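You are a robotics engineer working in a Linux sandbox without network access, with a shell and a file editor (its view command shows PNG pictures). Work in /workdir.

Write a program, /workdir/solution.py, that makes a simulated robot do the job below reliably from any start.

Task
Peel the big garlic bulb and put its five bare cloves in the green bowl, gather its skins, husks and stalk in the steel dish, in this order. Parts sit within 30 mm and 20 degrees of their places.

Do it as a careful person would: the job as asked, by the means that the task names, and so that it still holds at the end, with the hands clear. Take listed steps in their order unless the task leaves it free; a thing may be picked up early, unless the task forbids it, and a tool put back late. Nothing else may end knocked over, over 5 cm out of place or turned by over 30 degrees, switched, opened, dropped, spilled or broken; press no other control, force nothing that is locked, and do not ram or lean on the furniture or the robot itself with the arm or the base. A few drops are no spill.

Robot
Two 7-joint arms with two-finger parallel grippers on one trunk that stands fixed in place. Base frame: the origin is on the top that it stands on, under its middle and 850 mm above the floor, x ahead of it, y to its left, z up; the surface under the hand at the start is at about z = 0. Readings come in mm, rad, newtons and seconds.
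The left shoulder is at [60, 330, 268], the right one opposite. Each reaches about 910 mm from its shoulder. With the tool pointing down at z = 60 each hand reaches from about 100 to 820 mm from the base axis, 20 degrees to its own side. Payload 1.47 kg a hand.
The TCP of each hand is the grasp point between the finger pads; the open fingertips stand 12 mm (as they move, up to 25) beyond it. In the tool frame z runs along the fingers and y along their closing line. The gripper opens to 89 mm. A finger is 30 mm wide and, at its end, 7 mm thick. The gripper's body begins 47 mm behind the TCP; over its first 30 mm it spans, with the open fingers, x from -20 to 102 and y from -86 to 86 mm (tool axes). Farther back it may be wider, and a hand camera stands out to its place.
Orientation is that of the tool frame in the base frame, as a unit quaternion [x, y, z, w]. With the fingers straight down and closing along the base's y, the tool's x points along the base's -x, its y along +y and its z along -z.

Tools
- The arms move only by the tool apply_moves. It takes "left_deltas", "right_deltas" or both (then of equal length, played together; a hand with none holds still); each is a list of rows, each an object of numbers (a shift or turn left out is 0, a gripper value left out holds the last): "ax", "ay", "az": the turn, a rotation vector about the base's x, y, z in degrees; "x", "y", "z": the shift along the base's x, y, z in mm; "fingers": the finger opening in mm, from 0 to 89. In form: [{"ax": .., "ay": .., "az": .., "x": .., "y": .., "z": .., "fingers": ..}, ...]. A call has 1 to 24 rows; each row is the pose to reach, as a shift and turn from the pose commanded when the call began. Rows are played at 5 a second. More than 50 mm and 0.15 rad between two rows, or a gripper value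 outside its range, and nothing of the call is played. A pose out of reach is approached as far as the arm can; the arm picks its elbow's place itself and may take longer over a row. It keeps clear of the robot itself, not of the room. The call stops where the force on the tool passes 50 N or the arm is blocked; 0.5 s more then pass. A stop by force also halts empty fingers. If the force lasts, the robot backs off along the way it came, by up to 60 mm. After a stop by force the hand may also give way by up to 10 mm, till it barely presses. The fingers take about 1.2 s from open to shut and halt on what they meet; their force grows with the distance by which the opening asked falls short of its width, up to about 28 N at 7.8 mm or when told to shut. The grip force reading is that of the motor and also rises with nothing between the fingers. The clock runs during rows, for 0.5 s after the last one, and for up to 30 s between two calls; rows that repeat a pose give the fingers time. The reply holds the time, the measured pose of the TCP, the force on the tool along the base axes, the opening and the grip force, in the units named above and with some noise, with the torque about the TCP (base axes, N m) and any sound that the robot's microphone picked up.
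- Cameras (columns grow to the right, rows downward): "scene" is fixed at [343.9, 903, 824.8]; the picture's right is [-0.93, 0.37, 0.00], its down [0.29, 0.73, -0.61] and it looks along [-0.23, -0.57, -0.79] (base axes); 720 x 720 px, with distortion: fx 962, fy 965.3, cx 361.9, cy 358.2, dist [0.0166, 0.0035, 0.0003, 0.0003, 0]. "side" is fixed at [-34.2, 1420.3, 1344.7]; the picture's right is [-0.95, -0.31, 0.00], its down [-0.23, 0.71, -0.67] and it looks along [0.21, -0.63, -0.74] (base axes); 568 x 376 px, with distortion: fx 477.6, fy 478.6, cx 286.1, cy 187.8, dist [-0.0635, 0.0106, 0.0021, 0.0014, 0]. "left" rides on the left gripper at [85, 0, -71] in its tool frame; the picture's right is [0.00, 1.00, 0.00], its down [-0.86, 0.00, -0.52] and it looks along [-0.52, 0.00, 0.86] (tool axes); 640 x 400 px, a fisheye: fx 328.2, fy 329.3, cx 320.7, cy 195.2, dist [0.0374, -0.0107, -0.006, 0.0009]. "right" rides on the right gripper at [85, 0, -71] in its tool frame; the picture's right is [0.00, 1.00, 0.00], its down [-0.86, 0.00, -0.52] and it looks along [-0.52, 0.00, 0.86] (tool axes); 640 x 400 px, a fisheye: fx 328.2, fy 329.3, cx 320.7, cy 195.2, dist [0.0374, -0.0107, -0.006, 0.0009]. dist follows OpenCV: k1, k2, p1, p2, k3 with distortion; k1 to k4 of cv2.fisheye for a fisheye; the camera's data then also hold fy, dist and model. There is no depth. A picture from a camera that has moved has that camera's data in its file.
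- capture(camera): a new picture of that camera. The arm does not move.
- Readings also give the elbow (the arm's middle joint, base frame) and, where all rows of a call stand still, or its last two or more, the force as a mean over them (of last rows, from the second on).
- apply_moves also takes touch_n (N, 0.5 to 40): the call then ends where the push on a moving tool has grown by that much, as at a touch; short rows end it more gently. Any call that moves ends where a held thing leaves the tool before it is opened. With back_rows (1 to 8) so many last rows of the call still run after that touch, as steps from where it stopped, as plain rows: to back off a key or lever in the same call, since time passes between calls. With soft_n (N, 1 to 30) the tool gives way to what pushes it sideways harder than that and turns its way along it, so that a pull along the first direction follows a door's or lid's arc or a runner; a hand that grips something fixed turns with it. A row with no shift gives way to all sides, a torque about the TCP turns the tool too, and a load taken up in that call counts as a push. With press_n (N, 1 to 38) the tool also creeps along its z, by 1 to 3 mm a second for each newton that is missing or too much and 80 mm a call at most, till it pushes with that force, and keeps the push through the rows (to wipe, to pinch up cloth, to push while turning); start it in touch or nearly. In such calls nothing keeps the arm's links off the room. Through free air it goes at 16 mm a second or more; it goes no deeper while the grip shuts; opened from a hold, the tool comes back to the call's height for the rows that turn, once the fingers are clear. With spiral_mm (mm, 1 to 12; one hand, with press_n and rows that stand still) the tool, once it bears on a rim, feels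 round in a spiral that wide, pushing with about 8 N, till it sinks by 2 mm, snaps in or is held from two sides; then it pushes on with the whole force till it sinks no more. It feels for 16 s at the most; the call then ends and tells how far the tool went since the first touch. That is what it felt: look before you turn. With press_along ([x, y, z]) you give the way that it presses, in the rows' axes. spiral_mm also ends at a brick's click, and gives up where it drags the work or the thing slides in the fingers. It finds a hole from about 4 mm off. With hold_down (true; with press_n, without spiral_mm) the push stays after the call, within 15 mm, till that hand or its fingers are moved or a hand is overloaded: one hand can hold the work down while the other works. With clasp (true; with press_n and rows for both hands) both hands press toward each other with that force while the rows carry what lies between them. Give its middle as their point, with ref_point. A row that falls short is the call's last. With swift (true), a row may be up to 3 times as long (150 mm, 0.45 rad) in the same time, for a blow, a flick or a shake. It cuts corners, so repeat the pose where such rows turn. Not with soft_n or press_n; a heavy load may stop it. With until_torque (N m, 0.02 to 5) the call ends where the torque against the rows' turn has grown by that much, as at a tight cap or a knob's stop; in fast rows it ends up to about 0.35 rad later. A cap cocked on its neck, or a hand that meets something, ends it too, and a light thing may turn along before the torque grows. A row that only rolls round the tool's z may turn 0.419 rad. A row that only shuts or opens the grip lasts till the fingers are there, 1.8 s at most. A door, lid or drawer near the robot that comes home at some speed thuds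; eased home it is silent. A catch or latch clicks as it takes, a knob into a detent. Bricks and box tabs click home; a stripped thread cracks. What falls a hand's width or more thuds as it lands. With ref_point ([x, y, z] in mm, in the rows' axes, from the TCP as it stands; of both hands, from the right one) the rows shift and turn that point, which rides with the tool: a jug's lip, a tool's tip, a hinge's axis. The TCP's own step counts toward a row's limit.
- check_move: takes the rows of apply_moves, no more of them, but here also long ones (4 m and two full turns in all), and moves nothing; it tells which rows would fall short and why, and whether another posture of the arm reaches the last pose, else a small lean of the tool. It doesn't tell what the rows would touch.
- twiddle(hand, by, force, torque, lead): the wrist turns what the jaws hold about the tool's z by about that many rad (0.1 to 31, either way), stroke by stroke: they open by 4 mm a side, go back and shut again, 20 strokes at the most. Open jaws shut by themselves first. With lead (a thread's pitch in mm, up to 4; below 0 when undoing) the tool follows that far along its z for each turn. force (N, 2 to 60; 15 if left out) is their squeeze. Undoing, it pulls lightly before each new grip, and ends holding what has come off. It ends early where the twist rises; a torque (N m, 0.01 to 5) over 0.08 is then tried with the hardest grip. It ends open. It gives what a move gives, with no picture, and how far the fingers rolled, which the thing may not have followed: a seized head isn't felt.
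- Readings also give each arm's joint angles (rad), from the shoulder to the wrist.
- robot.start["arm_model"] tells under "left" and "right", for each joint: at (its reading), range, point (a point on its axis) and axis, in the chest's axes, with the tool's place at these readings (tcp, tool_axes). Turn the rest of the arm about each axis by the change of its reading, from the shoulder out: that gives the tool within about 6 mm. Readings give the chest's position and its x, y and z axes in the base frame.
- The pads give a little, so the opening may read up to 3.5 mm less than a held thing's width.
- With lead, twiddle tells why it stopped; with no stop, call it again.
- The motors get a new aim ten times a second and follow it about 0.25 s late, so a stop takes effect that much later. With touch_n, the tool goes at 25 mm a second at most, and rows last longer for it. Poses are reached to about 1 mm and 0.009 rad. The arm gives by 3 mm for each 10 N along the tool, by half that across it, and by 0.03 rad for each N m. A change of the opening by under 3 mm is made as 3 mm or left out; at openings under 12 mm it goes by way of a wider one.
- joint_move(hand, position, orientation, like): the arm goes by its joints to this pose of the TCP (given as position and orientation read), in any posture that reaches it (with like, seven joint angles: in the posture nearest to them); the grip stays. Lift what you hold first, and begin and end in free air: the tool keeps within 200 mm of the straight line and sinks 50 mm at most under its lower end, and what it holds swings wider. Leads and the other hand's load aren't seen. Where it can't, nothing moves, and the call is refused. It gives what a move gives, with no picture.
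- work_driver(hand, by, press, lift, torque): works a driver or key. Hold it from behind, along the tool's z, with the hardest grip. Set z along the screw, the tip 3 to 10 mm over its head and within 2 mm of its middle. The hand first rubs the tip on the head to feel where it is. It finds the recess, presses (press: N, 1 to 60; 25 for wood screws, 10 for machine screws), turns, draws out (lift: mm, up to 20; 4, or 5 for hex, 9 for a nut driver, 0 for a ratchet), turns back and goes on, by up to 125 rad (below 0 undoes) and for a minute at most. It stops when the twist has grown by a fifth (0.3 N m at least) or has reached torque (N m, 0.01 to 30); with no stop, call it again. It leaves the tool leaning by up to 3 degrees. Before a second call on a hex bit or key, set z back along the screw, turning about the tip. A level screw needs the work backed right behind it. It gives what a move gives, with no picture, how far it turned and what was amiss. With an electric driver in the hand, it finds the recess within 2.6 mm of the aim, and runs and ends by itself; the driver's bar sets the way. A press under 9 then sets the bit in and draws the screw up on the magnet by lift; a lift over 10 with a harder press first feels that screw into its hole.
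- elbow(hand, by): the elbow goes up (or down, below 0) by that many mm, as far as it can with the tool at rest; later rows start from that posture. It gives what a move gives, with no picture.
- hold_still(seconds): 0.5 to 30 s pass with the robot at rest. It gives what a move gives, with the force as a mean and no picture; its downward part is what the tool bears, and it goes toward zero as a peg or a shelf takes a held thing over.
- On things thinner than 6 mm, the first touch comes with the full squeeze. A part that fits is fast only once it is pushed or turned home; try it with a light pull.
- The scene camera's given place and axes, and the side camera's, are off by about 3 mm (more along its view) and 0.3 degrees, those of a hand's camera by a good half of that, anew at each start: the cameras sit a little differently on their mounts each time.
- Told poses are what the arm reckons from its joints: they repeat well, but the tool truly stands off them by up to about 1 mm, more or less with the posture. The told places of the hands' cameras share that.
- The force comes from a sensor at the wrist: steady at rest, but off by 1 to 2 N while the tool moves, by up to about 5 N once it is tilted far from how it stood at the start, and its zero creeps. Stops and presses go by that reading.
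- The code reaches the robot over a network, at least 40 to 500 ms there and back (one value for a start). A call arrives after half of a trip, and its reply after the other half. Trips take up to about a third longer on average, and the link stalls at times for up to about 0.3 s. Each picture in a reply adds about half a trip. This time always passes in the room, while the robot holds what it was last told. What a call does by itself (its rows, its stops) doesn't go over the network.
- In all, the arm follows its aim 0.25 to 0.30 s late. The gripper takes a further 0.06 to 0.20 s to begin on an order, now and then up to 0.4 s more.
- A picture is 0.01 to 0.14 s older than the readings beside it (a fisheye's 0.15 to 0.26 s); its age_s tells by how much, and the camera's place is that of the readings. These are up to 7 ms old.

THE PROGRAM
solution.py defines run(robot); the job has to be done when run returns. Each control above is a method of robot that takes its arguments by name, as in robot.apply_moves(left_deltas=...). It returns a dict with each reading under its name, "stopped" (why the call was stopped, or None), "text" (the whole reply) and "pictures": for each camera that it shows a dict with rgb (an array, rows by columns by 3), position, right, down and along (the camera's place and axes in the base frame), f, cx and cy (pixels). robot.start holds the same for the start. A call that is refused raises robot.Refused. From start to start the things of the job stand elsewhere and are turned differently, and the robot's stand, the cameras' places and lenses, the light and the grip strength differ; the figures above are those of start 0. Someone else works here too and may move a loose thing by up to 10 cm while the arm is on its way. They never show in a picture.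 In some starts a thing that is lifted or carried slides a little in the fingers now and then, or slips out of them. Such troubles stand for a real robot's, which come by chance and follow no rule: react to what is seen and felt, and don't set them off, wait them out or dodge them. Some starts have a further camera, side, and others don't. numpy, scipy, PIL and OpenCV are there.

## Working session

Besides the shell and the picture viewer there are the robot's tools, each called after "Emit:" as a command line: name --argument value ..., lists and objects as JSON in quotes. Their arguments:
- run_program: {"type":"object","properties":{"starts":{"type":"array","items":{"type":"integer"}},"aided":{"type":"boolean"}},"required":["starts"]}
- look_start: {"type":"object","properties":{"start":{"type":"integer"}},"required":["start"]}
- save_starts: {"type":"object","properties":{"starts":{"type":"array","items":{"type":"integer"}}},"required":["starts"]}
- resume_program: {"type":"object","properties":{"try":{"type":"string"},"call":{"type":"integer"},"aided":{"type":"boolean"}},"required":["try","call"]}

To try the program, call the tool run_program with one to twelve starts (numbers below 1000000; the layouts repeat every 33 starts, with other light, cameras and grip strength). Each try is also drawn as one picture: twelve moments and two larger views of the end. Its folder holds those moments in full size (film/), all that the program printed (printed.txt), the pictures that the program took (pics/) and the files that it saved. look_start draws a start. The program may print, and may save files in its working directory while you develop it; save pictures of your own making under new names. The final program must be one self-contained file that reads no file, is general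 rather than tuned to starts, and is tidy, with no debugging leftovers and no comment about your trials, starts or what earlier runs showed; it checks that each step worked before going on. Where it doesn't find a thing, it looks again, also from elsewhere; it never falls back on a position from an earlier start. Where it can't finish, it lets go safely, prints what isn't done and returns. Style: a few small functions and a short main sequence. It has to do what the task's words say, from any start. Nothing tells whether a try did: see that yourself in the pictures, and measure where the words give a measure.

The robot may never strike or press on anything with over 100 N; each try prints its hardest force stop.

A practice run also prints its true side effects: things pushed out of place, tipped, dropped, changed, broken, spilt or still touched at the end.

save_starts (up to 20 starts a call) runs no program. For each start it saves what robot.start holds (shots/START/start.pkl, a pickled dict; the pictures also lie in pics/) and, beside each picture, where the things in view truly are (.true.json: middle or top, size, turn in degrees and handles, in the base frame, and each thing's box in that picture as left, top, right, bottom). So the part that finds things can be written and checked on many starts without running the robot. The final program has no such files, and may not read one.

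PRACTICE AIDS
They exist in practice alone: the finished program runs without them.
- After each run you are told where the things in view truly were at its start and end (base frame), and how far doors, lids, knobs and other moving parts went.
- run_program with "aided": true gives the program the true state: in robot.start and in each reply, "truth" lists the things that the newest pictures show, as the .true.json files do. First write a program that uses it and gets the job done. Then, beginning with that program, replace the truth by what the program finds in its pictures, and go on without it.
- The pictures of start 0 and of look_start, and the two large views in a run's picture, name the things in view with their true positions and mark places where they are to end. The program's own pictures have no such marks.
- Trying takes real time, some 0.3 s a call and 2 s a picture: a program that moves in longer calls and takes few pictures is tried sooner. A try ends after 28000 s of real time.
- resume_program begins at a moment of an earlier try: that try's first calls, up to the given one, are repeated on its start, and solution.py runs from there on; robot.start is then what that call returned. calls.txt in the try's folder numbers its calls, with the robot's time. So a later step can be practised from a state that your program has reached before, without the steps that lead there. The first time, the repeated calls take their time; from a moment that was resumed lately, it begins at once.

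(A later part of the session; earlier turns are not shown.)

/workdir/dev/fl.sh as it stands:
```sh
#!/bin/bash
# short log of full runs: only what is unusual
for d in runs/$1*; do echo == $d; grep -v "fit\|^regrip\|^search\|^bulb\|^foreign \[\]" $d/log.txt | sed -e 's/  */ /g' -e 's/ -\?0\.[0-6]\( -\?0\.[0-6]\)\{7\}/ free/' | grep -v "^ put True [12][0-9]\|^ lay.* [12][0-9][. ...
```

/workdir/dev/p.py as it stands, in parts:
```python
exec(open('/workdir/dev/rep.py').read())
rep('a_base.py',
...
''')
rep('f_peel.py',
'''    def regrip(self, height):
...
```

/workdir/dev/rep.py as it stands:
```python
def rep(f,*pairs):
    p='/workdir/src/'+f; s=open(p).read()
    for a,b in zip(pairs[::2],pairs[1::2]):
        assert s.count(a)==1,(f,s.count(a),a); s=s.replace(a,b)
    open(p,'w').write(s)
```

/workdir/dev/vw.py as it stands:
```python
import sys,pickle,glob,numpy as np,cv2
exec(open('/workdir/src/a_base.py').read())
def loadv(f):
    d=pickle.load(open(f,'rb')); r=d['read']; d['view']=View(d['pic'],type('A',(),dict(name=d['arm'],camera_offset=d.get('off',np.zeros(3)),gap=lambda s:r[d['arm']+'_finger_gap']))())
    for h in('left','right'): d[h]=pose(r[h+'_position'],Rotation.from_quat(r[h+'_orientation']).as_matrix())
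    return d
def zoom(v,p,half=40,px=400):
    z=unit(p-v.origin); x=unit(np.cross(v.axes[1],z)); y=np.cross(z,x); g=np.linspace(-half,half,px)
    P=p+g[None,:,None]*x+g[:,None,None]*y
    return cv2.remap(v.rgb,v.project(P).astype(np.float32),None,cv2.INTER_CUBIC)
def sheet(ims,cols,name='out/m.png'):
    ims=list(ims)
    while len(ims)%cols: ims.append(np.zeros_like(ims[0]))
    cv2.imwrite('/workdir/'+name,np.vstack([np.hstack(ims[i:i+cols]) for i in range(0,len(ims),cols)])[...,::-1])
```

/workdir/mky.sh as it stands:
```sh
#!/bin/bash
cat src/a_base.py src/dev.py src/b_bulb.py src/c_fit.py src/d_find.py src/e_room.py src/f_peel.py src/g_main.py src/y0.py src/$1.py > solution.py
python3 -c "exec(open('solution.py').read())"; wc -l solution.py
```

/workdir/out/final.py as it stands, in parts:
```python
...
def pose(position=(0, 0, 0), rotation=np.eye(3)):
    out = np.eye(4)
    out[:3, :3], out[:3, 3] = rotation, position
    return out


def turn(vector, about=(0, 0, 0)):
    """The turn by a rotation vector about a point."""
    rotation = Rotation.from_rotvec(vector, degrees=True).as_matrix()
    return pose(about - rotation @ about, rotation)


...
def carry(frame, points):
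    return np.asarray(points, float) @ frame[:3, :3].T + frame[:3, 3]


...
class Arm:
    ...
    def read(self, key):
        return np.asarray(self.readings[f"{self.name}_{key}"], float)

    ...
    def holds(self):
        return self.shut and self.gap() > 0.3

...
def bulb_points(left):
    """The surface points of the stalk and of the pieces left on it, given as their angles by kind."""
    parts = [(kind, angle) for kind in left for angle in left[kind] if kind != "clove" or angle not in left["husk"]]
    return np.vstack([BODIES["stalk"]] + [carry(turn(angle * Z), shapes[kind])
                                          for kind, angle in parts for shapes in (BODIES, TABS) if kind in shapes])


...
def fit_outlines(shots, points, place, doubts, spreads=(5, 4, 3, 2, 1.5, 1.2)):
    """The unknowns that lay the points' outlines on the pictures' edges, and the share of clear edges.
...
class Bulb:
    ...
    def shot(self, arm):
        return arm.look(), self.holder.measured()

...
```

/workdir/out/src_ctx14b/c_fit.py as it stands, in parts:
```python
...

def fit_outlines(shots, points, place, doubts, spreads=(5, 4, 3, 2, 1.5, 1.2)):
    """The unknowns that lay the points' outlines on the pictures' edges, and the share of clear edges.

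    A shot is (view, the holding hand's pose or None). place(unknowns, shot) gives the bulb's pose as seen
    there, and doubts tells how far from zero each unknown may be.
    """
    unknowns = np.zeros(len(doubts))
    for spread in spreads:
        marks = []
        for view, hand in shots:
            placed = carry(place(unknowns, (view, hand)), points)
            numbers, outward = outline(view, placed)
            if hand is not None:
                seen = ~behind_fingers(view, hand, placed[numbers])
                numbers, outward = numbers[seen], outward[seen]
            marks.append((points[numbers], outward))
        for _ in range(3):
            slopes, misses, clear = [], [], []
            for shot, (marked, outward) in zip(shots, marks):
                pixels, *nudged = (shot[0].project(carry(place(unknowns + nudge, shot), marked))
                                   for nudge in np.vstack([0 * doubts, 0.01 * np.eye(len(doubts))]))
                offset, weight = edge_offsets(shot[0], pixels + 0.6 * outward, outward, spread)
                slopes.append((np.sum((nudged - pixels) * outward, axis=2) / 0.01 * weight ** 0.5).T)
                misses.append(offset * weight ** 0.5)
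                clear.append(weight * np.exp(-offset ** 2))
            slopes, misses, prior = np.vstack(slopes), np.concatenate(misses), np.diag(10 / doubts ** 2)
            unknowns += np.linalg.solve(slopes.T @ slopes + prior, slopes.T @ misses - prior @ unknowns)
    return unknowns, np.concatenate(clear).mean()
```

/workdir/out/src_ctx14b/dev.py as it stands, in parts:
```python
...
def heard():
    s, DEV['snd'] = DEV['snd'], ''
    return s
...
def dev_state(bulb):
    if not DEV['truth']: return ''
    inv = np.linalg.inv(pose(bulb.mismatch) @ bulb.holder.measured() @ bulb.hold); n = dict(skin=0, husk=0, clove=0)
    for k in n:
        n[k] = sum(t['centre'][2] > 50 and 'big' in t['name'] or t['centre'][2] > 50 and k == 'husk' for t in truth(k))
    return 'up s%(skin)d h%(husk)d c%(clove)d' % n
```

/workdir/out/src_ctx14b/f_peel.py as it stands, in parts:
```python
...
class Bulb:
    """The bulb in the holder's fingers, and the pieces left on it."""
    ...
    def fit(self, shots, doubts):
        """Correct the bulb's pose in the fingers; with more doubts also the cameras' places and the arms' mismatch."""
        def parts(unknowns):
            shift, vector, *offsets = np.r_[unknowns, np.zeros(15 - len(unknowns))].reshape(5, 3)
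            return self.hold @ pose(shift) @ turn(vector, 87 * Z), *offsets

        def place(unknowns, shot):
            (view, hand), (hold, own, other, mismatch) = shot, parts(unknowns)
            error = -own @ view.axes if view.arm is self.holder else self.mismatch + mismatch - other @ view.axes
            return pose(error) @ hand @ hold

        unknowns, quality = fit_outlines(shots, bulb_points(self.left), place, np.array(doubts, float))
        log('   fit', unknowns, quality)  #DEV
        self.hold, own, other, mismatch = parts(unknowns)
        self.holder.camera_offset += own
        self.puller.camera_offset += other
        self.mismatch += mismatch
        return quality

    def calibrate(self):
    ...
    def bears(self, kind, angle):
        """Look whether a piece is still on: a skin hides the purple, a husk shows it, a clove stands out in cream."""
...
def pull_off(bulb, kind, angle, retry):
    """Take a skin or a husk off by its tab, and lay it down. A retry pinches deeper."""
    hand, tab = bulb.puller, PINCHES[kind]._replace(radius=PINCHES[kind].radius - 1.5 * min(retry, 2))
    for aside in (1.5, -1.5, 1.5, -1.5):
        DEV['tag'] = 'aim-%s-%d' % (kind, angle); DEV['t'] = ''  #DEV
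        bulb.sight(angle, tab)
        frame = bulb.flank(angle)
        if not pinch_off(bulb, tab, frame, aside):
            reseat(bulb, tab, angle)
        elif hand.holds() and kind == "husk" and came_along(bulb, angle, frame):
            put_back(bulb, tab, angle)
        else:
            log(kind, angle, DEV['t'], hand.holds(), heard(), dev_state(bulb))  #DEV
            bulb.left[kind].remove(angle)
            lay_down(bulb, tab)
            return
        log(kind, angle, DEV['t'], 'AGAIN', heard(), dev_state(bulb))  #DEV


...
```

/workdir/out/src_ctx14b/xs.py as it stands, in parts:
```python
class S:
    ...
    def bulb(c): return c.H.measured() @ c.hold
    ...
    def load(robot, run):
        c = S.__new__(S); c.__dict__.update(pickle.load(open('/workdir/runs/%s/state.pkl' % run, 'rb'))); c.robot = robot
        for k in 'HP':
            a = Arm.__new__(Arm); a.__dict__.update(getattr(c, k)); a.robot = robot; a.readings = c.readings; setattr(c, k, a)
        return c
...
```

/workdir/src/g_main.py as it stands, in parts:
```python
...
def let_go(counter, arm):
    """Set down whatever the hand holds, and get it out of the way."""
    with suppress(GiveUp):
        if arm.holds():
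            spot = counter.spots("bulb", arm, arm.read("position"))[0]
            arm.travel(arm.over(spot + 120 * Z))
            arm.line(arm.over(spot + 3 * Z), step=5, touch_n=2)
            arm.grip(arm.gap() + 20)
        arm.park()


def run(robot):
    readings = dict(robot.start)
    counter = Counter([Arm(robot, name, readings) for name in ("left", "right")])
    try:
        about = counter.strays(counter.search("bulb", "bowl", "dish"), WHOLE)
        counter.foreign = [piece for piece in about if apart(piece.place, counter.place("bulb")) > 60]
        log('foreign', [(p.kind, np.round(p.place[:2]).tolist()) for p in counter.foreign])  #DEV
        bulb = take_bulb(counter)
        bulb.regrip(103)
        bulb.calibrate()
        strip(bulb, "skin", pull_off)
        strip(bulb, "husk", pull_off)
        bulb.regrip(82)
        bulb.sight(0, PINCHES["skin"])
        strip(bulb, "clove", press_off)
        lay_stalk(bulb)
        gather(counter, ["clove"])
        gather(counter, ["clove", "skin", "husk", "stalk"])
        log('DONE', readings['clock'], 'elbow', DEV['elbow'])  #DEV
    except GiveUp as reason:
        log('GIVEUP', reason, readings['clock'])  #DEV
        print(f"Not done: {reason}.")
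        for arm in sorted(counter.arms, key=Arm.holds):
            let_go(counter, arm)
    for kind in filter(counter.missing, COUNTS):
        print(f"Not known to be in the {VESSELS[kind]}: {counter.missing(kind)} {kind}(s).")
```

```bash
cd /workdir; cat > dev/ft.py <<'E'
# ft.py glob out : replay the sight fits with several schedules; error of the stalk's centre
exec(open('/workdir/dev/vw.py').read())
DEV={}
for n in 'b_bulb c_fit d_find'.split(): exec(open(f'/workdir/src/{n}.py').read())
def pairs(pat):
    for run in sorted(glob.glob('/workdir/runs/'+pat)):
        fs=sorted(glob.glob(run+'/v/*.pkl')); i=0
        while i<min(len(fs)-1,110):
            d=pickle.load(open(fs[i],'rb'))
            if (d['tag'].startswith('aim') or d['tag']=='sight') and isinstance(d['extra'],dict) and d['arm']!=d['extra']['holder']:
                a,b=loadv(fs[i]),loadv(fs[i+1]); i+=1
                if b['tag']==a['tag'] and b['arm']==a['extra']['holder']: yield run.split('/')[-1],i,a,b
            i+=1
def fit(a,b,spreads,left=None,doubts=(1.5,1.5,1.5,3,3,3),hold=None):
    e=a['extra']; H=e['holder']; h0=e['hold'] if hold is None else hold
    def hold_(u): return h0@pose(u[:3])@turn(u[3:],87*Z)
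    def place(u,shot): return pose(0*Z if shot[0] is b['view'] else e['mismatch'])@shot[1]@hold_(u)
    u,q=fit_outlines([(a['view'],a[H]),(b['view'],b[H])],bulb_points(left or e['left']),place,np.array(doubts,float),spreads)
    return u,q,hold_(u)
def err(a,b,hold):
    t=[t for t in a['truth']+b['truth'] if t['name']=='big garlic stalk']
    if not t: return np.full(3,np.nan)
    return carry(np.linalg.inv(a[a['extra']['holder']]@hold),t[0]['centre'])-52*Z
if __name__=='__main__' and len(sys.argv)>2:
    out=[]
    for run,n,a,b in pairs(sys.argv[1]):
        r=dict(run=run,n=n,tag=a['tag'],left=a['extra']['left'],e0=err(a,b,a['extra']['hold']))
        for k,s in dict(A=(5,4,3,2,1.5,1.2),B=(2,1.5,1.2),C=(3,2,1.5,1.2)).items():
            u,q,h=fit(a,b,s); r[k]=(u,q,err(a,b,h))
        out.append(r)
    pickle.dump(out,open(sys.argv[2],'wb'))
E
export OMP_NUM_THREADS=1; time (python3 dev/ft.py '125*' out/ft1.pkl & python3 dev/ft.py '12[01]*' out/ft2.pkl; wait)
cat > dev/ft2.py <<'E'
import pickle,numpy as np,sys
R=sum((pickle.load(open(f,'rb')) for f in sys.argv[1:]),[])
np.set_printoptions(precision=1,suppress=True)
print(len(R))
for k in 'ABC':
    e=np.array([r[k][2] for r in R if '9930' not in r['run']]); n=np.linalg.norm(e,axis=1)
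    print(k,np.nanstd(e,0),np.nanpercentile(n,[50,90,99,100]))
for r in R:
    if max(np.linalg.norm(r[k][2]) for k in 'ABC')>2.3 or np.linalg.norm(r['A'][0][:3]-r['B'][0][:3])>1.2:
        print(r['run'][-4:],r['n'],r['tag'],len(r['left']['husk']),r['e0'],*['%s %.2f %s'%(k,r[k][1],r[k][2]) for k in 'ABC'])
E
python3 dev/ft2.py out/ft1.pkl out/ft2.pkl
```

```text
311
A [0.8 0.7 1.1] [1.1 2.4 3.9 4.4]
B [0.8 0.7 1.1] [1.1 2.4 3.9 4.4]
C [0.8 0.7 1.1] [1.1 2.3 3.9 4.4]
9900 15 aim-skin-0 5 [ 1.5 -0.2  1.7] A 0.39 [ 1.5 -0.6  1.9] B 0.39 [ 1.6 -0.6  1.9] C 0.39 [ 1.5 -0.6  1.9]
9900 19 sight 5 [1.5 0.  0.5] A 0.39 [ 2.3 -0.8  0.7] B 0.39 [ 2.3 -0.7  0.7] C 0.39 [ 2.3 -0.7  0.7]
9900 29 aim-husk-18 3 [1.9 0.1 1.4] A 0.30 [ 2.  -0.7  0.9] B 0.30 [ 2.  -0.7  0.9] C 0.30 [ 2.  -0.7  0.9]
9900 32 aim-husk-306 2 [ 1.3 -2.8  0.8] A 0.31 [ 1.1 -3.2  0.1] B 0.31 [ 1.1 -3.2  0.1] C 0.31 [ 1.1 -3.2  0.1]
9900 34 aim-husk-306 2 [ 0.7 -3.  -0.1] A 0.32 [ 0.4 -2.7  0.4] B 0.32 [ 0.4 -2.8  0.4] C 0.32 [ 0.4 -2.8  0.4]
9900 37 aim-husk-234 1 [-1.6 -2.   0.3] A 0.28 [-1.4 -1.3  0.1] B 0.28 [-1.7 -1.8  0.1] C 0.28 [-1.6 -1.7  0. ]
9900 48 sight 0 [ 2.  -0.3  0.9] A 0.33 [ 2.7 -0.1  1.1] B 0.34 [ 2.7 -0.2  1.2] C 0.34 [ 2.6 -0.3  1.3]
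9900 63 sight 0 [3.  0.1 1.6] A 0.35 [4.  0.2 1.7] B 0.35 [4.  0.2 1.8] C 0.35 [4.  0.2 1.7]
9900 75 sight 0 [ 3.7 -0.3  2.2] A 0.38 [ 3.6 -0.6  2.1] B 0.38 [ 3.6 -0.6  2.2] C 0.39 [ 3.6 -0.6  2.1]
9904 45 sight 0 [ 0.3  0.7 -0.8] A 0.36 [-2.5  0.5 -1.2] B 0.36 [ 0.1  0.5 -1.4] C 0.35 [ 0.2  0.5 -1.3]
9913 64 sight 0 [ 0.9 -0.1 -1.9] A 0.46 [ 2.9  0.5 -0.9] B 0.46 [ 2.8  0.5 -0.9] C 0.47 [ 2.9  0.5 -0.9]
9923 15 aim-skin-0 5 [ 0.7 -1.   2.5] A 0.42 [ 0.1 -0.7  2.7] B 0.43 [ 0.1 -0.7  2.7] C 0.43 [ 0.1 -0.7  2.7]
9923 17 aim-skin-180 5 [-1.7  0.9  2.9] A 0.43 [-0.6  0.9  2.8] B 0.43 [-0.6  0.9  2.8] C 0.43 [-0.6  1.   2.8]
9923 19 aim-skin-180 5 [0.7 0.9 2.2] A 0.42 [0.5 0.9 2.4] B 0.42 [0.5 0.8 2.4] C 0.42 [0.5 0.8 2.4]
9923 21 aim-skin-180 5 [0.4 0.9 2.4] A 0.43 [0.4 0.6 2.5] B 0.42 [0.4 0.6 2.5] C 0.43 [0.4 0.6 2.5]
9923 46 sight 0 [ 0.6 -0.9  1. ] A 0.55 [-0.4 -0.7  2.2] B 0.55 [-0.3 -0.7  2.3] C 0.55 [-0.3 -0.7  2.3]
9923 55 sight 0 [ 1.5 -0.9  2.7] A 0.38 [ 0.6 -0.6  2.5] B 0.38 [ 0.5 -0.6  2.4] C 0.38 [ 0.6 -0.7  2.5]
9925 23 aim-husk-162 5 [ 1.4 -0.9 -0.4] A 0.26 [ 0.5  0.2 -2.8] B 0.31 [ 0.1  0.  -0.6] C 0.30 [ 0.  -0.  -0.6]
9925 25 aim-husk-162 5 [ 0.4 -0.1 -2.7] A 0.22 [ 0.5  0.1 -4.1] B 0.23 [ 0.1 -0.  -3.3] C 0.22 [ 0.4  0.  -3.9]
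9925 27 aim-husk-162 5 [ 1.3 -0.3 -3.9] A 0.33 [-0.2 -0.6 -0.1] B 0.26 [ 0.7 -0.3 -2.9] C 0.25 [ 0.7 -0.4 -2.9]
9930 27 aim-husk-162 5 [ 0.5  0.6 -0.6] A 0.20 [ 1.8 -0.4 -3.8] B 0.23 [ 0.7 -0.8  0.1] C 0.25 [ 0.5 -1.   0. ]
9930 29 aim-husk-90 4 [ 2.2 -0.4 -3.6] A 0.19 [ 1.7 -0.8 -2.8] B 0.18 [ 1.8 -0.7 -3. ] C 0.18 [ 1.7 -0.7 -2.9]
9930 31 aim-husk-18 3 [ 1.9 -1.1 -3.2] A 0.19 [ 3.3  0.6 -6. ] B 0.19 [ 3.3  0.6 -5.9] C 0.20 [ 3.3  0.6 -6. ]
9930 33 aim-husk-306 2 [ 2.6  0.3 -5.8] A 0.14 [ 3.  -0.6 -5.1] B 0.14 [ 3.1 -0.5 -5.2] C 0.13 [ 3.1 -0.6 -5.2]
9930 35 aim-husk-306 2 [ 1.4 -1.1 -5.5] A 0.15 [ 5.   0.4 -6.3] B 0.14 [ 2.4 -0.4 -5.3] C 0.13 [ 4.4  0.2 -6. ]
9930 38 aim-husk-234 1 [ 5.4  0.9 -6.5] A 0.17 [ 2.6 -0.6 -2.4] B 0.16 [ 4.4 -0.5 -5.3] C 0.17 [ 3.9 -0.6 -4.1]
9930 40 sight 0 [ 2.5 -1.4 -2.6] A 0.25 [-1.4 -0.9 -1.6] B 0.25 [-1.2 -0.8 -1.7] C 0.24 [-1.4 -0.8 -1.7]
9930 47 aim-husk-162 3 [-1.5 -0.1 -0.9] A 0.22 [ 1.6 -0.8 -3. ] B 0.22 [ 1.4 -0.9 -1.3] C 0.22 [ 1.5 -0.9 -1.4]
9930 49 aim-husk-90 2 [ 2.3 -1.2 -2.6] A 0.22 [ 2.1 -0.5 -3.2] B 0.23 [ 2.  -0.4 -3.2] C 0.22 [ 2.2 -0.5 -3.2]
9930 51 aim-husk-18 1 [ 1.8 -1.2 -4.1] A 0.23 [ 1.4 -0.2 -2.2] B 0.22 [ 2.6 -0.  -5. ] C 0.22 [ 2.5 -0.  -4.8]
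9930 80 sight 0 [ 1.5 -1.2 -1.1] A 0.39 [ 2.   0.3 -1. ] B 0.40 [ 2.   0.3 -1. ] C 0.39 [ 2.1  0.3 -1. ]
6620 17 sight 5 [-0.3 -0.1  1.9] A 0.27 [-0.9 -0.4  2.1] B 0.27 [-0.8 -0.4  2.1] C 0.28 [-0.8 -0.4  2.1]
6620 26 aim-husk-90 4 [ 0.1 -0.8  1.1] A 0.17 [ 0.2 -1.7  1.5] B 0.18 [ 0.2 -1.7  1.5] C 0.18 [ 0.2 -1.7  1.6]
6620 29 aim-husk-18 3 [ 0.7 -1.3  2.3] A 0.25 [-1.  -0.8  1.9] B 0.25 [-0.9 -0.8  2. ] C 0.25 [-1.  -0.8  2. ]
6620 79 sight 0 [-3.8  1.1 -1. ] A 0.38 [-0.7  0.5  1.1] B 0.44 [-3.7  0.5 -0.1] C 0.42 [-0.8  0.3  1.1]
6624 45 sight 0 [ 0.8 -0.7 -1.3] A 0.44 [ 2.3 -0.3 -1.2] B 0.43 [ 2.4 -0.5 -1.2] C 0.44 [ 2.3 -0.3 -1.2]
6631 52 sight 0 [-1.9 -1.3 -2. ] A 0.49 [ 2.4  0.3 -0.2] B 0.49 [ 2.4  0.3 -0.2] C 0.50 [ 2.4  0.3 -0.2]
6632 28 aim-husk-162 5 [ 0.2 -1.2 -0.4] A 0.27 [ 1.7 -0.7 -2.8] B 0.30 [ 0.1 -0.8  0.3] C 0.29 [ 0.1 -0.8  0.3]
6632 60 sight 0 [ 3.2  0.6 -1.3] A 0.40 [-2.3 -0.5 -0.7] B 0.37 [-0.8 -0.6 -0.9] C 0.38 [-1.2 -0.6 -0.8]
6635 38 aim-husk-306 2 [-0.5 -0.8 -5.1] A 0.16 [-0.1 -0.4 -3.9] B 0.16 [-0.1 -0.3 -3.9] C 0.16 [-0.  -0.2 -3.9]
6635 41 aim-husk-306 2 [ 0.6 -0.8 -3.2] A 0.13 [ 0.  -1.9 -0.9] B 0.14 [ 0.7 -1.  -4. ] C 0.14 [ 0.7 -1.  -4.1]
6642 57 sight 0 [-0.5  0.   0.2] A 0.38 [ 2.2 -0.7  0.5] B 0.40 [ 2.2 -0.6  0.5] C 0.38 [ 2.2 -0.7  0.5]
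6648 13 aim-skin-0 5 [ 1.  -0.1  3. ] A 0.35 [0.3 0.3 3.3] B 0.35 [0.3 0.3 3.3] C 0.35 [0.3 0.3 3.3]
6648 15 aim-skin-0 5 [-0.1  0.2  2.9] A 0.35 [0.2 0.2 3. ] B 0.35 [0.2 0.2 3. ] C 0.35 [0.2 0.2 3. ]
6648 17 aim-skin-180 5 [-1.4 -1.   3.1] A 0.34 [-0.6 -1.1  3.4] B 0.35 [-0.6 -1.2  3.4] C 0.35 [-0.6 -1.1  3.4]
6648 19 sight 5 [ 1.1 -0.2  3.2] A 0.34 [ 0.4 -0.   2.7] B 0.34 [ 0.4 -0.   2.7] C 0.34 [ 0.4 -0.   2.7]
6648 29 aim-husk-90 4 [-0.7 -0.   2.5] A 0.23 [-0.7 -0.3  2.9] B 0.23 [-0.8 -0.4  2.9] C 0.23 [-0.8 -0.4  2.9]
6648 55 sight 0 [1.8 0.7 1.5] A 0.32 [1.6 1.6 2.4] B 0.32 [1.6 1.6 2.4] C 0.31 [1.6 1.6 2.4]
6648 64 sight 0 [1.9 0.4 2.7] A 0.44 [1.  1.1 2.5] B 0.43 [1.1 0.9 2.6] C 0.43 [1.  1.  2.5]
real	3m12.011s
user	4m47.398s
sys	0m12.576s
```

```bash
cd /workdir; cat > dev/ft3.py <<'E'
import sys; args=sys.argv[1:]; sys.argv=sys.argv[:1]
exec(open('/workdir/dev/ft.py').read())
out=[]
for run,n,a,b in pairs(args[0]):
    if not a['extra']['left']['husk']: continue
    r=dict(run=run,n=n,tag=a['tag'],left=a['extra']['left'],e0=err(a,b,a['extra']['hold']))
    for k,z in dict(D=-3,E=3).items():
        u,q,h=fit(a,b,(2.5,2,1.5,1.2),hold=a['extra']['hold']@pose(z*Z)); r[k]=(u+np.r_[0,0,z,0,0,0],q,err(a,b,h))
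    out.append(r)
pickle.dump(out,open(args[1],'wb'))
E
export OMP_NUM_THREADS=1; time (python3 dev/ft3.py '125*' out/ft3.pkl & python3 dev/ft3.py '12[01]*' out/ft4.pkl; wait)
cat > dev/ft4.py <<'E'
import pickle,numpy as np,sys
L=lambda *fs: {(r['run'],r['n']):r for f in fs for r in pickle.load(open('/workdir/out/'+f,'rb'))}
A,B=L('ft1.pkl','ft2.pkl'),L('ft3.pkl','ft4.pkl')
R=[dict(A[k],**B[k]) for k in B]
np.set_printoptions(precision=1,suppress=True)
for ks in ('A','B','C','AB','AC','ADE','BDE','ABDE'):
    e=np.array([max((r[k] for k in ks),key=lambda f:f[1])[2] for r in R]); 
    print(ks,np.nanstd(e,0),np.nanpercentile(np.linalg.norm(e,axis=1),[50,90,95,99,100]))
for r in R:
    z=[r[k][0][2] for k in 'ABDE']; best=max('ABDE',key=lambda k:r[k][1])
    if abs(r[best][0][2]-r['A'][0][2])>0.8 or abs(r[best][0][2]-r['B'][0][2])>0.8:
        print(r['run'][-4:],r['n'],r['tag'],len(r['left']['husk']),r['e0'],best,*['%s %.3f %s'%(k,r[k][1],r[k][2]) for k in 'ABDE'])
E
python3 dev/ft4.py
```

```text
A [0.8 0.7 1.3] [1.2 2.5 3.3 5.  8. ]
B [0.8 0.7 1.3] [1.1 2.3 3.1 6.  6.8]
C [0.8 0.7 1.3] [1.2 2.3 3.1 5.9 7.5]
AB [0.8 0.7 1.3] [1.1 2.3 3.1 5.  8. ]
AC [0.8 0.7 1.3] [1.1 2.3 3.1 5.8 8. ]
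ADE [0.7 0.7 1.1] [1.1 2.2 2.8 3.7 6. ]
BDE [0.8 0.7 1.1] [1.1 2.3 2.6 3.8 5.5]
ABDE [0.8 0.7 1.1] [1.1 2.2 2.8 3.7 6. ]
9925 23 aim-husk-162 5 [ 1.4 -0.9 -0.4] D A 0.258 [ 0.5  0.2 -2.8] B 0.308 [ 0.1  0.  -0.6] D 0.310 [ 0.   0.  -0.4] E 0.253 [ 0.7  0.2 -3.1]
9925 25 aim-husk-162 5 [ 0.4 -0.1 -2.7] D A 0.216 [ 0.5  0.1 -4.1] B 0.228 [ 0.1 -0.  -3.3] D 0.309 [-0.6 -0.3 -0.1] E 0.204 [ 1.   0.1 -5. ]
9925 27 aim-husk-162 5 [ 1.3 -0.3 -3.9] A A 0.335 [-0.2 -0.6 -0.1] B 0.255 [ 0.7 -0.3 -2.9] D 0.334 [-0.3 -0.6  0.1] E 0.192 [ 1.7  0.1 -6.6]
9930 21 aim-skin-180 5 [-0.1  0.2  1.3] E A 0.184 [-0.5 -1.   0.7] B 0.185 [-0.7 -1.   1.1] D 0.179 [-1.1 -1.1  1.9] E 0.198 [-0.3 -0.9  0.1]
9930 27 aim-husk-162 5 [ 0.5  0.6 -0.6] D A 0.204 [ 1.8 -0.4 -3.8] B 0.234 [ 0.7 -0.8  0.1] D 0.248 [ 0.4 -0.9  0.3] E 0.202 [ 2.2 -0.3 -4.5]
9930 31 aim-husk-18 3 [ 1.9 -1.1 -3.2] D A 0.194 [ 3.3  0.6 -6. ] B 0.191 [ 3.3  0.6 -5.9] D 0.218 [ 2.   0.6 -1.4] E 0.198 [ 3.3  0.6 -6.6]
9930 35 aim-husk-306 2 [ 1.4 -1.1 -5.5] D A 0.148 [ 5.   0.4 -6.3] B 0.138 [ 2.4 -0.4 -5.3] D 0.175 [ 0.9 -1.5 -1.6] E 0.134 [ 2.8 -0.1 -6.8]
9930 38 aim-husk-234 1 [ 5.4  0.9 -6.5] A A 0.167 [ 2.6 -0.6 -2.4] B 0.156 [ 4.4 -0.5 -5.3] D 0.160 [ 3.7 -0.5 -3.5] E 0.144 [ 5.2 -0.4 -8.2]
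9930 47 aim-husk-162 3 [-1.5 -0.1 -0.9] A A 0.222 [ 1.6 -0.8 -3. ] B 0.218 [ 1.4 -0.9 -1.3] D 0.221 [ 1.2 -0.9 -1. ] E 0.217 [ 1.8 -0.8 -3.2]
9930 51 aim-husk-18 1 [ 1.8 -1.2 -4.1] D A 0.226 [ 1.4 -0.2 -2.2] B 0.218 [ 2.6 -0.  -5. ] D 0.246 [ 1.3 -0.3 -1.5] E 0.218 [ 2.9 -0.  -5.5]
6632 28 aim-husk-162 5 [ 0.2 -1.2 -0.4] B A 0.267 [ 1.7 -0.7 -2.8] B 0.296 [ 0.1 -0.8  0.3] D 0.289 [ 0.1 -0.8  0.4] E 0.271 [ 2.1 -0.7 -3.3]
6632 40 aim-husk-234 1 [-0.   0.7 -0.6] D A 0.287 [ 0.8  0.7 -1.7] B 0.308 [ 0.6  0.5 -1. ] D 0.320 [ 0.5  0.4 -0.5] E 0.304 [ 1.   0.8 -2.3]
6635 38 aim-husk-306 2 [-0.5 -0.8 -5.1] D A 0.157 [-0.1 -0.4 -3.9] B 0.157 [-0.1 -0.3 -3.9] D 0.189 [-0.6 -0.5 -1.2] E 0.139 [ 0.6  0.5 -7.4]
6635 41 aim-husk-306 2 [ 0.6 -0.8 -3.2] D A 0.133 [ 0.  -1.9 -0.9] B 0.135 [ 0.7 -1.  -4. ] D 0.145 [ 0.1 -1.4 -0.4] E 0.140 [ 0.9 -0.7 -7. ]
real	1m41.208s
user	2m36.996s
sys	0m9.021s
```

```bash
cd /workdir; python3 - <<'E'
exec(open('/workdir/dev/rep.py').read())
rep('c_fit.py','def fit_outlines(shots, points, place, doubts, spreads=(5, 4, 3, 2, 1.5, 1.2)):','def fit_outlines(shots, points, place, doubts, spreads, start=0):')
rep('c_fit.py','    unknowns = np.zeros(len(doubts))\n','    unknowns = np.zeros(len(doubts)) + start\n')
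rep('f_peel.py','''        """Correct the bulb's pose in the fingers; with more doubts also the cameras' places and the arms' mismatch."""
''','''        """Correct the bulb's pose in the fingers; with more doubts also the cameras' places and the arms' mismatch.
        A shadow's edge can pass for the outline, so the fit is also begun from higher and lower on the stalk."""
''')
rep('f_peel.py','''        unknowns, quality = fit_outlines(shots, bulb_points(self.left), place, np.array(doubts, float))
        log('   fit', unknowns, quality)  #DEV
''','''        points, doubts, fine = bulb_points(self.left), np.array(doubts, float), (2.5, 2, 1.5, 1.2)
        fits = [fit_outlines(shots, points, place, doubts, spreads, slide * np.eye(len(doubts))[2])
                for slide, spreads in ((0, (5, 4, 3) + fine[1:]), (-3, fine), (3, fine))]
        unknowns = max(fits, key=lambda fit: fit[1])[0]
        log('   fit', unknowns, [(round(f[0][2], 1), round(f[1], 2)) for f in fits])  #DEV
''')
rep('f_peel.py','''        self.mismatch += mismatch
        return quality
''','''        self.mismatch += mismatch
''')
rep('f_peel.py','''        else:
            log(kind, angle, DEV['t'], hand.holds(), heard(), dev_state(bulb))  #DEV''','''        elif hand.holds() or not bulb.bears(kind, angle):
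            log(kind, angle, DEV['t'], hand.holds(), heard(), dev_state(bulb))  #DEV''')
E
grep -n "fit_outlines\|\.fit(" src/[a-g]_*.py
cat > dev/ft5.py <<'E'
import sys; args=sys.argv[1:]; sys.argv=sys.argv[:1]
exec(open('/workdir/dev/ft.py').read())
def log(*a): pass
exec(open('/workdir/src/f_peel.py').read())
out=[]
for run,n,a,b in pairs(args[0]):
    e=a['extra']; B=Bulb.__new__(Bulb); B.hold=e['hold']; B.left=e['left']; B.mismatch=e['mismatch'].copy(); B.holder=b['view'].arm; B.puller=a['view'].arm
    B.fit([(a['view'],a[e['holder']]),(b['view'],b[e['holder']])],[1.5,1.5,1.5,3,3,3])
    out.append((run,n,a['tag'],err(a,b,e['hold']),err(a,b,B.hold)))
pickle.dump(out,open(args[1],'wb'))
E
export OMP_NUM_THREADS=1; time (python3 dev/ft5.py '125*' out/ft5.pkl & python3 dev/ft5.py '12[01]*' out/ft6.pkl; wait); python3 - <<'E'
import pickle,numpy as np
np.set_printoptions(precision=1,suppress=True)
L=lambda *fs: {(r['run'],r['n']):r for f in fs for r in pickle.load(open('/workdir/out/'+f,'rb'))}
A=L('ft1.pkl','ft2.pkl')
R=pickle.load(open('/workdir/out/ft5.pkl','rb'))+pickle.load(open('/workdir/out/ft6.pkl','rb'))
e=np.array([r[4] for r in R]); print(np.nanstd(e,0),np.nanpercentile(np.linalg.norm(e,axis=1),[50,90,95,99,100]))
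for r in R:
    a=A[r[0],r[1]]['A'][2]
    if np.linalg.norm(a-r[4])>0.7: print(r[0][-4:],r[1],r[2],'before',r[3],'old',a,'new',r[4])
E
```

```text
src/c_fit.py:56:def fit_outlines(shots, points, place, doubts, spreads, start=0):
src/d_find.py:205:    shift, _ = fit_outlines([(view, None) for view in views], body, lambda shift, shot: pose([*shift, 0]) @ rough,
src/f_peel.py:96:        fits = [fit_outlines(shots, points, place, doubts, spreads, slide * np.eye(len(doubts))[2])
src/f_peel.py:112:        self.fit(shots, [2, 2, 2, 3, 3, 6] + [2.5] * 6 + [0.7] * 3)
src/f_peel.py:117:        self.fit([self.shot(arm) for arm in (self.puller, self.holder)], [1.5, 1.5, 1.5, 3, 3, 3])
[0.9 0.7 1.2] [ 1.2  2.4  2.9  3.9 10.4]
9925 23 aim-husk-162 before [ 1.4 -0.9 -0.4] old [ 0.5  0.2 -2.8] new [ 0.1  0.  -0.5]
9925 25 aim-husk-162 before [ 0.4 -0.1 -2.7] old [ 0.5  0.1 -4.1] new [-0.5 -0.3 -0.2]
9930 27 aim-husk-162 before [ 0.5  0.6 -0.6] old [ 1.8 -0.4 -3.8] new [ 0.5 -0.8  0.1]
9930 31 aim-husk-18 before [ 1.9 -1.1 -3.2] old [ 3.3  0.6 -6. ] new [ 2.   0.6 -1.7]
9930 33 aim-husk-306 before [ 2.6  0.3 -5.8] old [ 3.  -0.6 -5.1] new [ 4.2  0.2 -9.5]
9930 35 aim-husk-306 before [ 1.4 -1.1 -5.5] old [ 5.   0.4 -6.3] new [ 0.9 -1.3 -1.9]
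9930 47 aim-husk-162 before [-1.5 -0.1 -0.9] old [ 1.6 -0.8 -3. ] new [ 1.5 -0.9 -1.3]
6620 79 sight before [-3.8  1.1 -1. ] old [-0.7  0.5  1.1] new [-3.5  0.5 -0. ]
6621 41 aim-husk-18 before [ 1.2  0.9 -0.9] old [ 1.4  0.9 -1.3] new [ 1.   0.6 -0.7]
6632 28 aim-husk-162 before [ 0.2 -1.2 -0.4] old [ 1.7 -0.7 -2.8] new [ 0.1 -0.8  0.3]
6635 38 aim-husk-306 before [-0.5 -0.8 -5.1] old [-0.1 -0.4 -3.9] new [-0.5 -0.5 -1.5]
real	2m57.333s
user	4m42.028s
sys	0m5.216s
```

```bash
cd /workdir; ./mkf.sh; cat mkf.sh mkfinal.sh; for s in 9900 9904 9907 9913 9919 9923 9925; do dev/fl.sh 125_start$s 150; done
```

```text
1446 solution.py
#!/bin/bash
cat src/a_base.py src/dev.py src/b_bulb.py src/c_fit.py src/d_find.py src/e_room.py src/f_peel.py src/g_main.py > solution.py
python3 -c "exec(open('solution.py').read())"; wc -l solution.py
#!/bin/bash
python3 - <<'PY'
import re
parts=[]
for n in "a_base b_bulb c_fit d_find e_room f_peel g_main".split():
    lines=[]
    for l in open(f'/workdir/src/{n}.py').read().split('\n'):
        if l.rstrip().endswith('#DEV'): continue
        lines.append(l.replace('#FINAL ',''))
    parts.append('\n'.join(lines).strip('\n'))
open('/workdir/out/final.py','w').write('\n\n\n'.join(parts)+'\n')
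PY
python3 -c "exec(open('/workdir/out/final.py').read())"; wc -l /workdir/out/final.py
grep -n "DEV\|log(\|heard()\|dev_\|truth" /workdir/out/final.py
python3 -m pyflakes /workdir/out/final.py 2>&1 | head
== runs/125_start9900
foreign [('skin', [176, 6])]
husk 306 | g8.8<pop> v-0.3 0.4 0.7 f0 B o CL <snap> o AGAIN
husk 234 | g0 v0.1 False
clove 306 at [ 400. -180.] gap 16 touch 8.2 off -10 J[0.3 1. 3. ] 1.4 -0.2 -0.3 0.1 0.1 1.5 603.8
inspect clove [(18, 0.98), (18, 1), (18, 0.85), (18, 1), (90, 0.91), (90, 0.82), (90, 0), (162, 0), (234, 0), (306, 0.98), (306, 1), (306, 0.96), (306
clove 18 at [ 390. -180.] gap 14 touch 5.5 off -2 J[-0.1 1. -1.9] 0 0.5 0.6 0 -0.1 0 0.2 <pop> 697.3
clove 306 at [400. 70.] gap 15 touch -3.3 off 7 J[-0. 0.7 -2.9] -0.1 0 1.7 5 6.5 7.8 7.4 722.8
inspect clove [(18, 1), (18, 1), (18, 1), (18, 0.78), (90, 0.51), (90, 0.39), (90, 0.21), (162, 0), (234, 0), (306, 0)] [18]
clove 18 at [ 390. -180.] gap 13 touch 1.3 off -3 J[-0.1 1. -2. ] 0.2 0.1 0.1 0 0.1 -0.1 0.5 2.4 808.3
stalk at [260, -90] gap 19.99 way 140.21 touch -0.66
 look 85 clove [380, -120] 
 look 89 clove [400, 70] 
pick clove left open 57 clear 8 z 26.6 gap 22.8
stock [('skin', [400, 480]), ('skin', [370, 400]), ('husk', [400, 330]), ('husk', [360, 270]), ('husk', [348, -65]), ('husk', [410, 136]), ('husk', [3
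 look 129 husk [348, -65] 
 locate dish [186, 526] 0.43 last [186, 524] true [185, 521]
 SHORT left 1387.5 9.6 [425.6, -72, 26.5] [0.8, 0.5, 0, 1.9, -0, 0.7, -1.5]
 STOP left 1388.9 stopped in row 4 (left hand): the held thing left the tool; the commanded pose is now the 
pick husk left open 49 clear 12 z 26.5 FAILED gap 0 
 locate dish [186, 526] 0.42 last [186, 524] true [185, 521]
stock [] {'clove': 5, 'skin': 2, 'husk': 5, 'stalk': 1}
DONE 1556 elbow (-83, [191, 259, 200], [-0.4, 0.2, -0.9])
== runs/125_start9904
clove 90 at [400. 180.] gap 11 touch 0.1 off -1 J[0.3 1. 2.8] <pop> 489.8
clove 234 at [400. 300.] gap 12 touch 7.6 off 1 J[0. 1.2 0.3] 0 1.4 1.4 0.1 0 0.2 531.7
inspect clove [(18, 0), (90, 0.97), (90, 1), (90, 0.89), (90, 0.99), (162, 0.77), (162, 0.99), (162, 0.88), (162, 0.69), (234, 0.99), (234, 0.93), (23
clove 90 at [400. 180.] gap 12 touch -0.7 off 2 J[0.3 1. 2.8] 2.4 5.2 7.7 8.9 9.4 11.5 639
clove 162 at [400. 240.] gap 13 touch -2.3 off 2 J[0.2 1.1 1.5] 2.4 5.1 7.5 10.7 13.5 661.6
stalk at [340, 470] gap 12.33 way -63.48 touch 2.13
 look 80 clove [400, 240] 
stock [('skin', [400, -480]), ('skin', [370, -400]), ('husk', [400, -330]), ('husk', [400, -140]), ('husk', [360, -80]), ('husk', [400, -20]), ('stalk
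 STOP right 1116 stopped (right hand): the held thing left the tool; the commanded pose is now the measured
 put False 16.65 [233.9, -221.3, 102.3] 1129.5
 look 128 husk [324, -156] 
stock [] {'clove': 5, 'skin': 2, 'husk': 4, 'stalk': 1}
 look 140 husk [268, 212] clove [-3, 5] [1656, 58, 35] (clove 10)
 look 144 husk [190, -270] 
 look 148 husk [190, -90] 
 look 152 husk [370, -270] 
 look 156 husk [370, -90] 
 look 160 husk [190, -450] 
 look 164 husk [370, -450] 
 look 168 husk [190, 90] 
 look 172 husk [370, 90] 
 look 176 husk [190, 270] 
 look 180 husk [370, 270] 
 look 184 husk [190, 450] 
 look 188 husk [370, 450] 
DONE 1568.3 elbow (-83, [345, -324, 300], [-0, -0, -1])
== runs/125_start9907
skin 0 | g18.9 v-0.7 0.9 f0.2 B o AGAIN
skin 180 | g18.9 v-0.5 -0.1 0.2 0.2 0.7 0.7<pop> f0.2 B<snap> o AGAIN
husk 162 | g8.8 v-0.5 0.3 0.4 1.5 f0.2 B o CL o AGAIN
husk 162 | g8.8<pop> v0.3 -0.1 0.3 0.4 0.5 2.1<snap> f0.2 B o<pop> CL <snap> o AGAIN
husk 162 | g8.8 v-0.1 -0 0.2 2.2 f-0 B o CL o AGAIN
husk 306 | g8.8<pop> v0 free cream 0.39 purple 0.15 [ 0.2 0. -0. ]<pop> [ 1.1 -0.9 -0.2] [-0.1 -0.3 5.1] [ 0.1 -1.4 1.8] B o CL <snap, snap> o AGAIN
clove 162 at [ 400. -350.] gap 20 touch -0.9 off 1 J[0.1 1.2 0.7] <pop> 702.1
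clove 306 at [ 370. -400.] gap 14 touch 0.6 off 9 J[ 0. 1.3 -2.9] <pop> 739.3
stalk at [300, -70] gap 13.13 way -42.7 touch 0.52
pick clove right open 43 clear 5 z 26.3 gap 23.7
stock [('skin', [400, 480]), ('skin', [370, 400]), ('husk', [400, 330]), ('husk', [400, 170]), ('husk', [360, 110]), ('husk', [320, 50]), ('husk', [41
stock [] {'clove': 5, 'skin': 2, 'husk': 5, 'stalk': 1}
DONE 1356 elbow (-83, [350, -400, 330], [0.1, 0, -1])
== runs/125_start9913
foreign [('skin', [184, 400])]
skin 0 | g18.5<pop> v0.1 -0.2 -0.1 0.5 0.5 1.2<pop> f0 B<snap><snap> o AGAIN
skin 180 | g18.5<pop> v-0.2 -0.1 -0.1 1.3<snap> f0 B o AGAIN
skin 180 | g18.5<pop> v0.8 -0.2 -0.2 1<snap> f0 B o AGAIN
skin 180 | g18.5<pop> v0.3 -0.2 -0.2 -0.2 -0 -0.1 0.9<snap> f0 B o AGAIN
husk 162 | g8.8 v-0.5 free cream 0.74 purple 0.16 [0.2 0.4 0.2]<pop><pop> [ 1. -0.3 0.3] [ 0. -0.1 4.6] [-0.4 -0.4 2.4] B o CL <snap, snap> CLAMP g30 
husk 162 | g8.8<pop> v-0.1 0.5 1.3 f0 B o CL <snap> o AGAIN
husk 18 | g8.8 v-0.2 0.9 f-0.2 B o CL CLAMP g27.9 [-0.3 -0.4 -3.1] <pop><snap> o AGAIN
husk 234 | g8.8<pop> v-0.2 -0.2 0.2 0.3 1.2 f-0.2 B o CL <snap> o AGAIN
husk 234 | g8.8<pop> v-0 -0.1 -0 0.1 -0 0.8<snap> f-0.2 B o CL o AGAIN
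clove 306 at [320. -60.] gap 14 touch 1.6 off -3 J[0.3 0.8 2.5] <pop> 841.5
stalk at [380, -120] gap 11.78 way -16.7 touch 1.99
 look 80 clove [356, -2] clove [0, 0] [388, 20, 19] (clove 2); husk [-63, 19] [952, 45, 26] ( husk 14)
stock [('skin', [400, 480]), ('skin', [370, 400]), ('husk', [400, 330]), ('husk', [400, 190]), ('husk', [400, 120]), ('husk', [357, 59]), ('husk', [29
stock [] {'clove': 5, 'skin': 2, 'husk': 5, 'stalk': 1}
DONE 1465.5 elbow (-83, [350, -400, 330], [0.1, 0, -1])
== runs/125_start9919
clove 90 at [380. -60.] gap 10 touch -1.1 off 1 J[-0. 0.9 -1.1] <pop> 533.5
clove 162 at [ 340. -110.] gap 14 touch -0.1 off 0 J[0.1 0.9 0.1] <pop> 546.3
stalk at [170, -20] gap 20 way 160.45 touch -0.16
stock [('skin', [400, 480]), ('skin', [370, 400]), ('husk', [400, 330]), ('husk', [360, 270]), ('husk', [210, 60]), ('stalk', [170, -20]), ('husk', [4
stock [] {'clove': 5, 'skin': 2, 'husk': 5, 'stalk': 1}
DONE 1220.1 elbow (-83, [350, 400, 330], [0.1, 0, -1])
== runs/125_start9923
 locate bulb [238, 270] 0.15 last [236, 270] true [233, 271]
skin 180 | g18.8<pop> v-0.6 -0.3 0.1 -0.2 -0.5 1.4<snap> f0 B o AGAIN
skin 180 | g18.8 v0.4 0.1 -0 0.4 0.5 1.3<pop><pop> f0 B<snap, snap> o AGAIN
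husk 162 | g8.8<pop> v-0.4 0.8 f0 B o CL <snap> o AGAIN
husk 234 | g8.8<pop> v-0 0 0.4 0.5 0.5 1.2 f0 B o CL <snap> o AGAIN
inspect clove [(18, 0.07), (90, 0.99), (90, 1), (90, 0.99), (90, 0.97), (162, 0.73), (162, 0.6), (162, 0.01), (234, 0), (306, 0)] [90]
clove 90 at [ 350. -190.] gap 12 touch -3.7 off 1 J[ 0.1 1. -0.6] 0.1 0.1 1.3 5.3 5.7 8 9.3 901.8
stalk at [270, -90] gap 10.46 way 138.83 touch -1.69
stock [('skin', [400, 480]), ('skin', [370, 400]), ('husk', [400, 330]), ('husk', [360, 270]), ('husk', [210, 50]), ('husk', [160, 0]), ('husk', [249,
pick husk left open 64 clear 7 z 26.4 gap 29.2
stock [] {'clove': 5, 'skin': 2, 'husk': 5, 'stalk': 1}
DONE 1636.6 elbow (-82, [350, -400, 330], [0.1, 0, -1])
== runs/125_start9925
foreign [('clove', [457, 442])]
husk 162 | g8.8<pop> v-1.4 -0.3 -0.8 -0.9 0.7 0.4 1 f0 B o CL <snap> o AGAIN
husk 162 | g8.8<pop> v0.5 1 f0 B o<snap> CL o AGAIN
husk 162 | g8.8<pop> v-0.2 -0.3 -0.3 -0.4 0.5 0.9 f0 B o CL <snap> CLAMP g27.9 [-0.4 0.3 -3.1] <pop><snap> o AGAIN
husk 18 | g8.8<pop> v-0.1 -0.2 0.7 f0 B o CL <snap> CLAMP g28.3 [-0.1 0.4 -3.5] <pop><snap> o AGAIN
joint_move refused left [339.6, 13.9, 200] [0, -0.8, -0.6] [375, -6.1, 200] it found no way there; nothing moved
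clove 306 at [340. 40.] gap 13 touch 1.3 off 0 J[-0. 0.8 -1. ] <pop> 946.5
stalk at [260, 10] gap 20 way -108 touch 1.55
stock [('skin', [400, -460]), ('skin', [370, -380]), ('husk', [400, -310]), ('husk', [360, -250]), ('husk', [400, -190]), ('stalk', [264, 10]), ('husk
pick husk right open 53 clear 3 z 26.4 gap 30
stock [] {'clove': 5, 'skin': 2, 'husk': 5, 'stalk': 1}
DONE 1709.9 elbow (-83, [345, 320, 300], [-0, -0, -1])
```

```bash
cd /workdir; python3 - <<'E'
exec(open('/workdir/dev/rep.py').read())
rep('g_main.py','    except GiveUp as reason:','    except (GiveUp, robot.Refused) as reason:')
rep('g_main.py','''    with suppress(GiveUp):
        if arm.holds():''','''    with suppress(GiveUp, arm.robot.Refused):
        if arm.holds():''')
E
./mkf.sh
```

```text
1446 solution.py
```

Emit:
run_program --starts '[9930]' --aided true

```text
start 9930: the program ran to its end; ended at 1802 s after 1046 calls; force stops 0; side effects: none; picture: runs/126_start9930/film.png
truly, at the start (base frame, mm): bowl middle [194.0, 133.0, 34.0], turned 101.0 degrees; big garlic clove middle [224.0, -83.0, 26.0], turned 84.0 degrees; steel dish middle [302.0, -310.0, 30.0], turned -111.0 degrees; purple garlic husk middle [203.0, -77.0, 38.0], turned 84.0 degrees; purple garlic husk middle [192.0, -92.0, 38.0], turned 84.0 degrees; purple garlic husk middle [200.0, -109.0, 38.0], turned 84.0 degrees; purple garlic husk middle [222.0, -108.0, 38.0], turned 84.0 degrees; purple garlic husk middle [225.0, -82.0, 38.0], turned 84.0 degrees; big garlic skin middle [210.0, -78.0, 32.0], turned 84.0 degrees; big garlic skin middle [207.0, -109.0, 32.0], turned 84.0 degrees; big garlic stalk middle [209.0, -94.0, 52.0], turned 84.0 degrees; little garlic board middle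 [209.0, -94.0, 4.0], turned 84.0 degrees
truly, at the end (base frame, mm): bowl middle [194.0, 133.0, 34.0], turned 101.0 degrees; big garlic clove middle [198.0, 135.0, 10.0], turned -57.0 degrees; big garlic clove middle [200.0, 112.0, 15.0], turned 11.0 degrees; big garlic clove middle [184.0, 124.0, 17.0], turned 98.0 degrees; big garlic clove middle [197.0, 125.0, 29.0], turned 154.0 degrees; big garlic clove middle [173.0, 135.0, 15.0], turned 21.0 degrees; steel dish middle [302.0, -310.0, 30.0], turned -111.0 degrees; purple garlic husk middle [316.0, -326.0, 15.0], turned -55.0 degrees; purple garlic husk middle [237.0, -334.0, 14.0], turned -75.0 degrees; purple garlic husk middle [292.0, -281.0, 15.0], turned -68.0 degrees; purple garlic husk middle [316.0, -289.0, 7.0], turned -53.0 degrees; purple garlic husk middle [270.0, -300.0, 18.0], turned -75.0 degrees; big garlic skin middle [286.0, -349.0, 24.0], turned 65.0 degrees; big garlic skin middle [339.0, -279.0, 24.0], turned 166.0 degrees; big garlic stalk middle [299.0, -325.0, 12.0], turned 30.0 degrees; ramekin middle [400.0, 760.0, 23.0], turned 90.0 degrees
```

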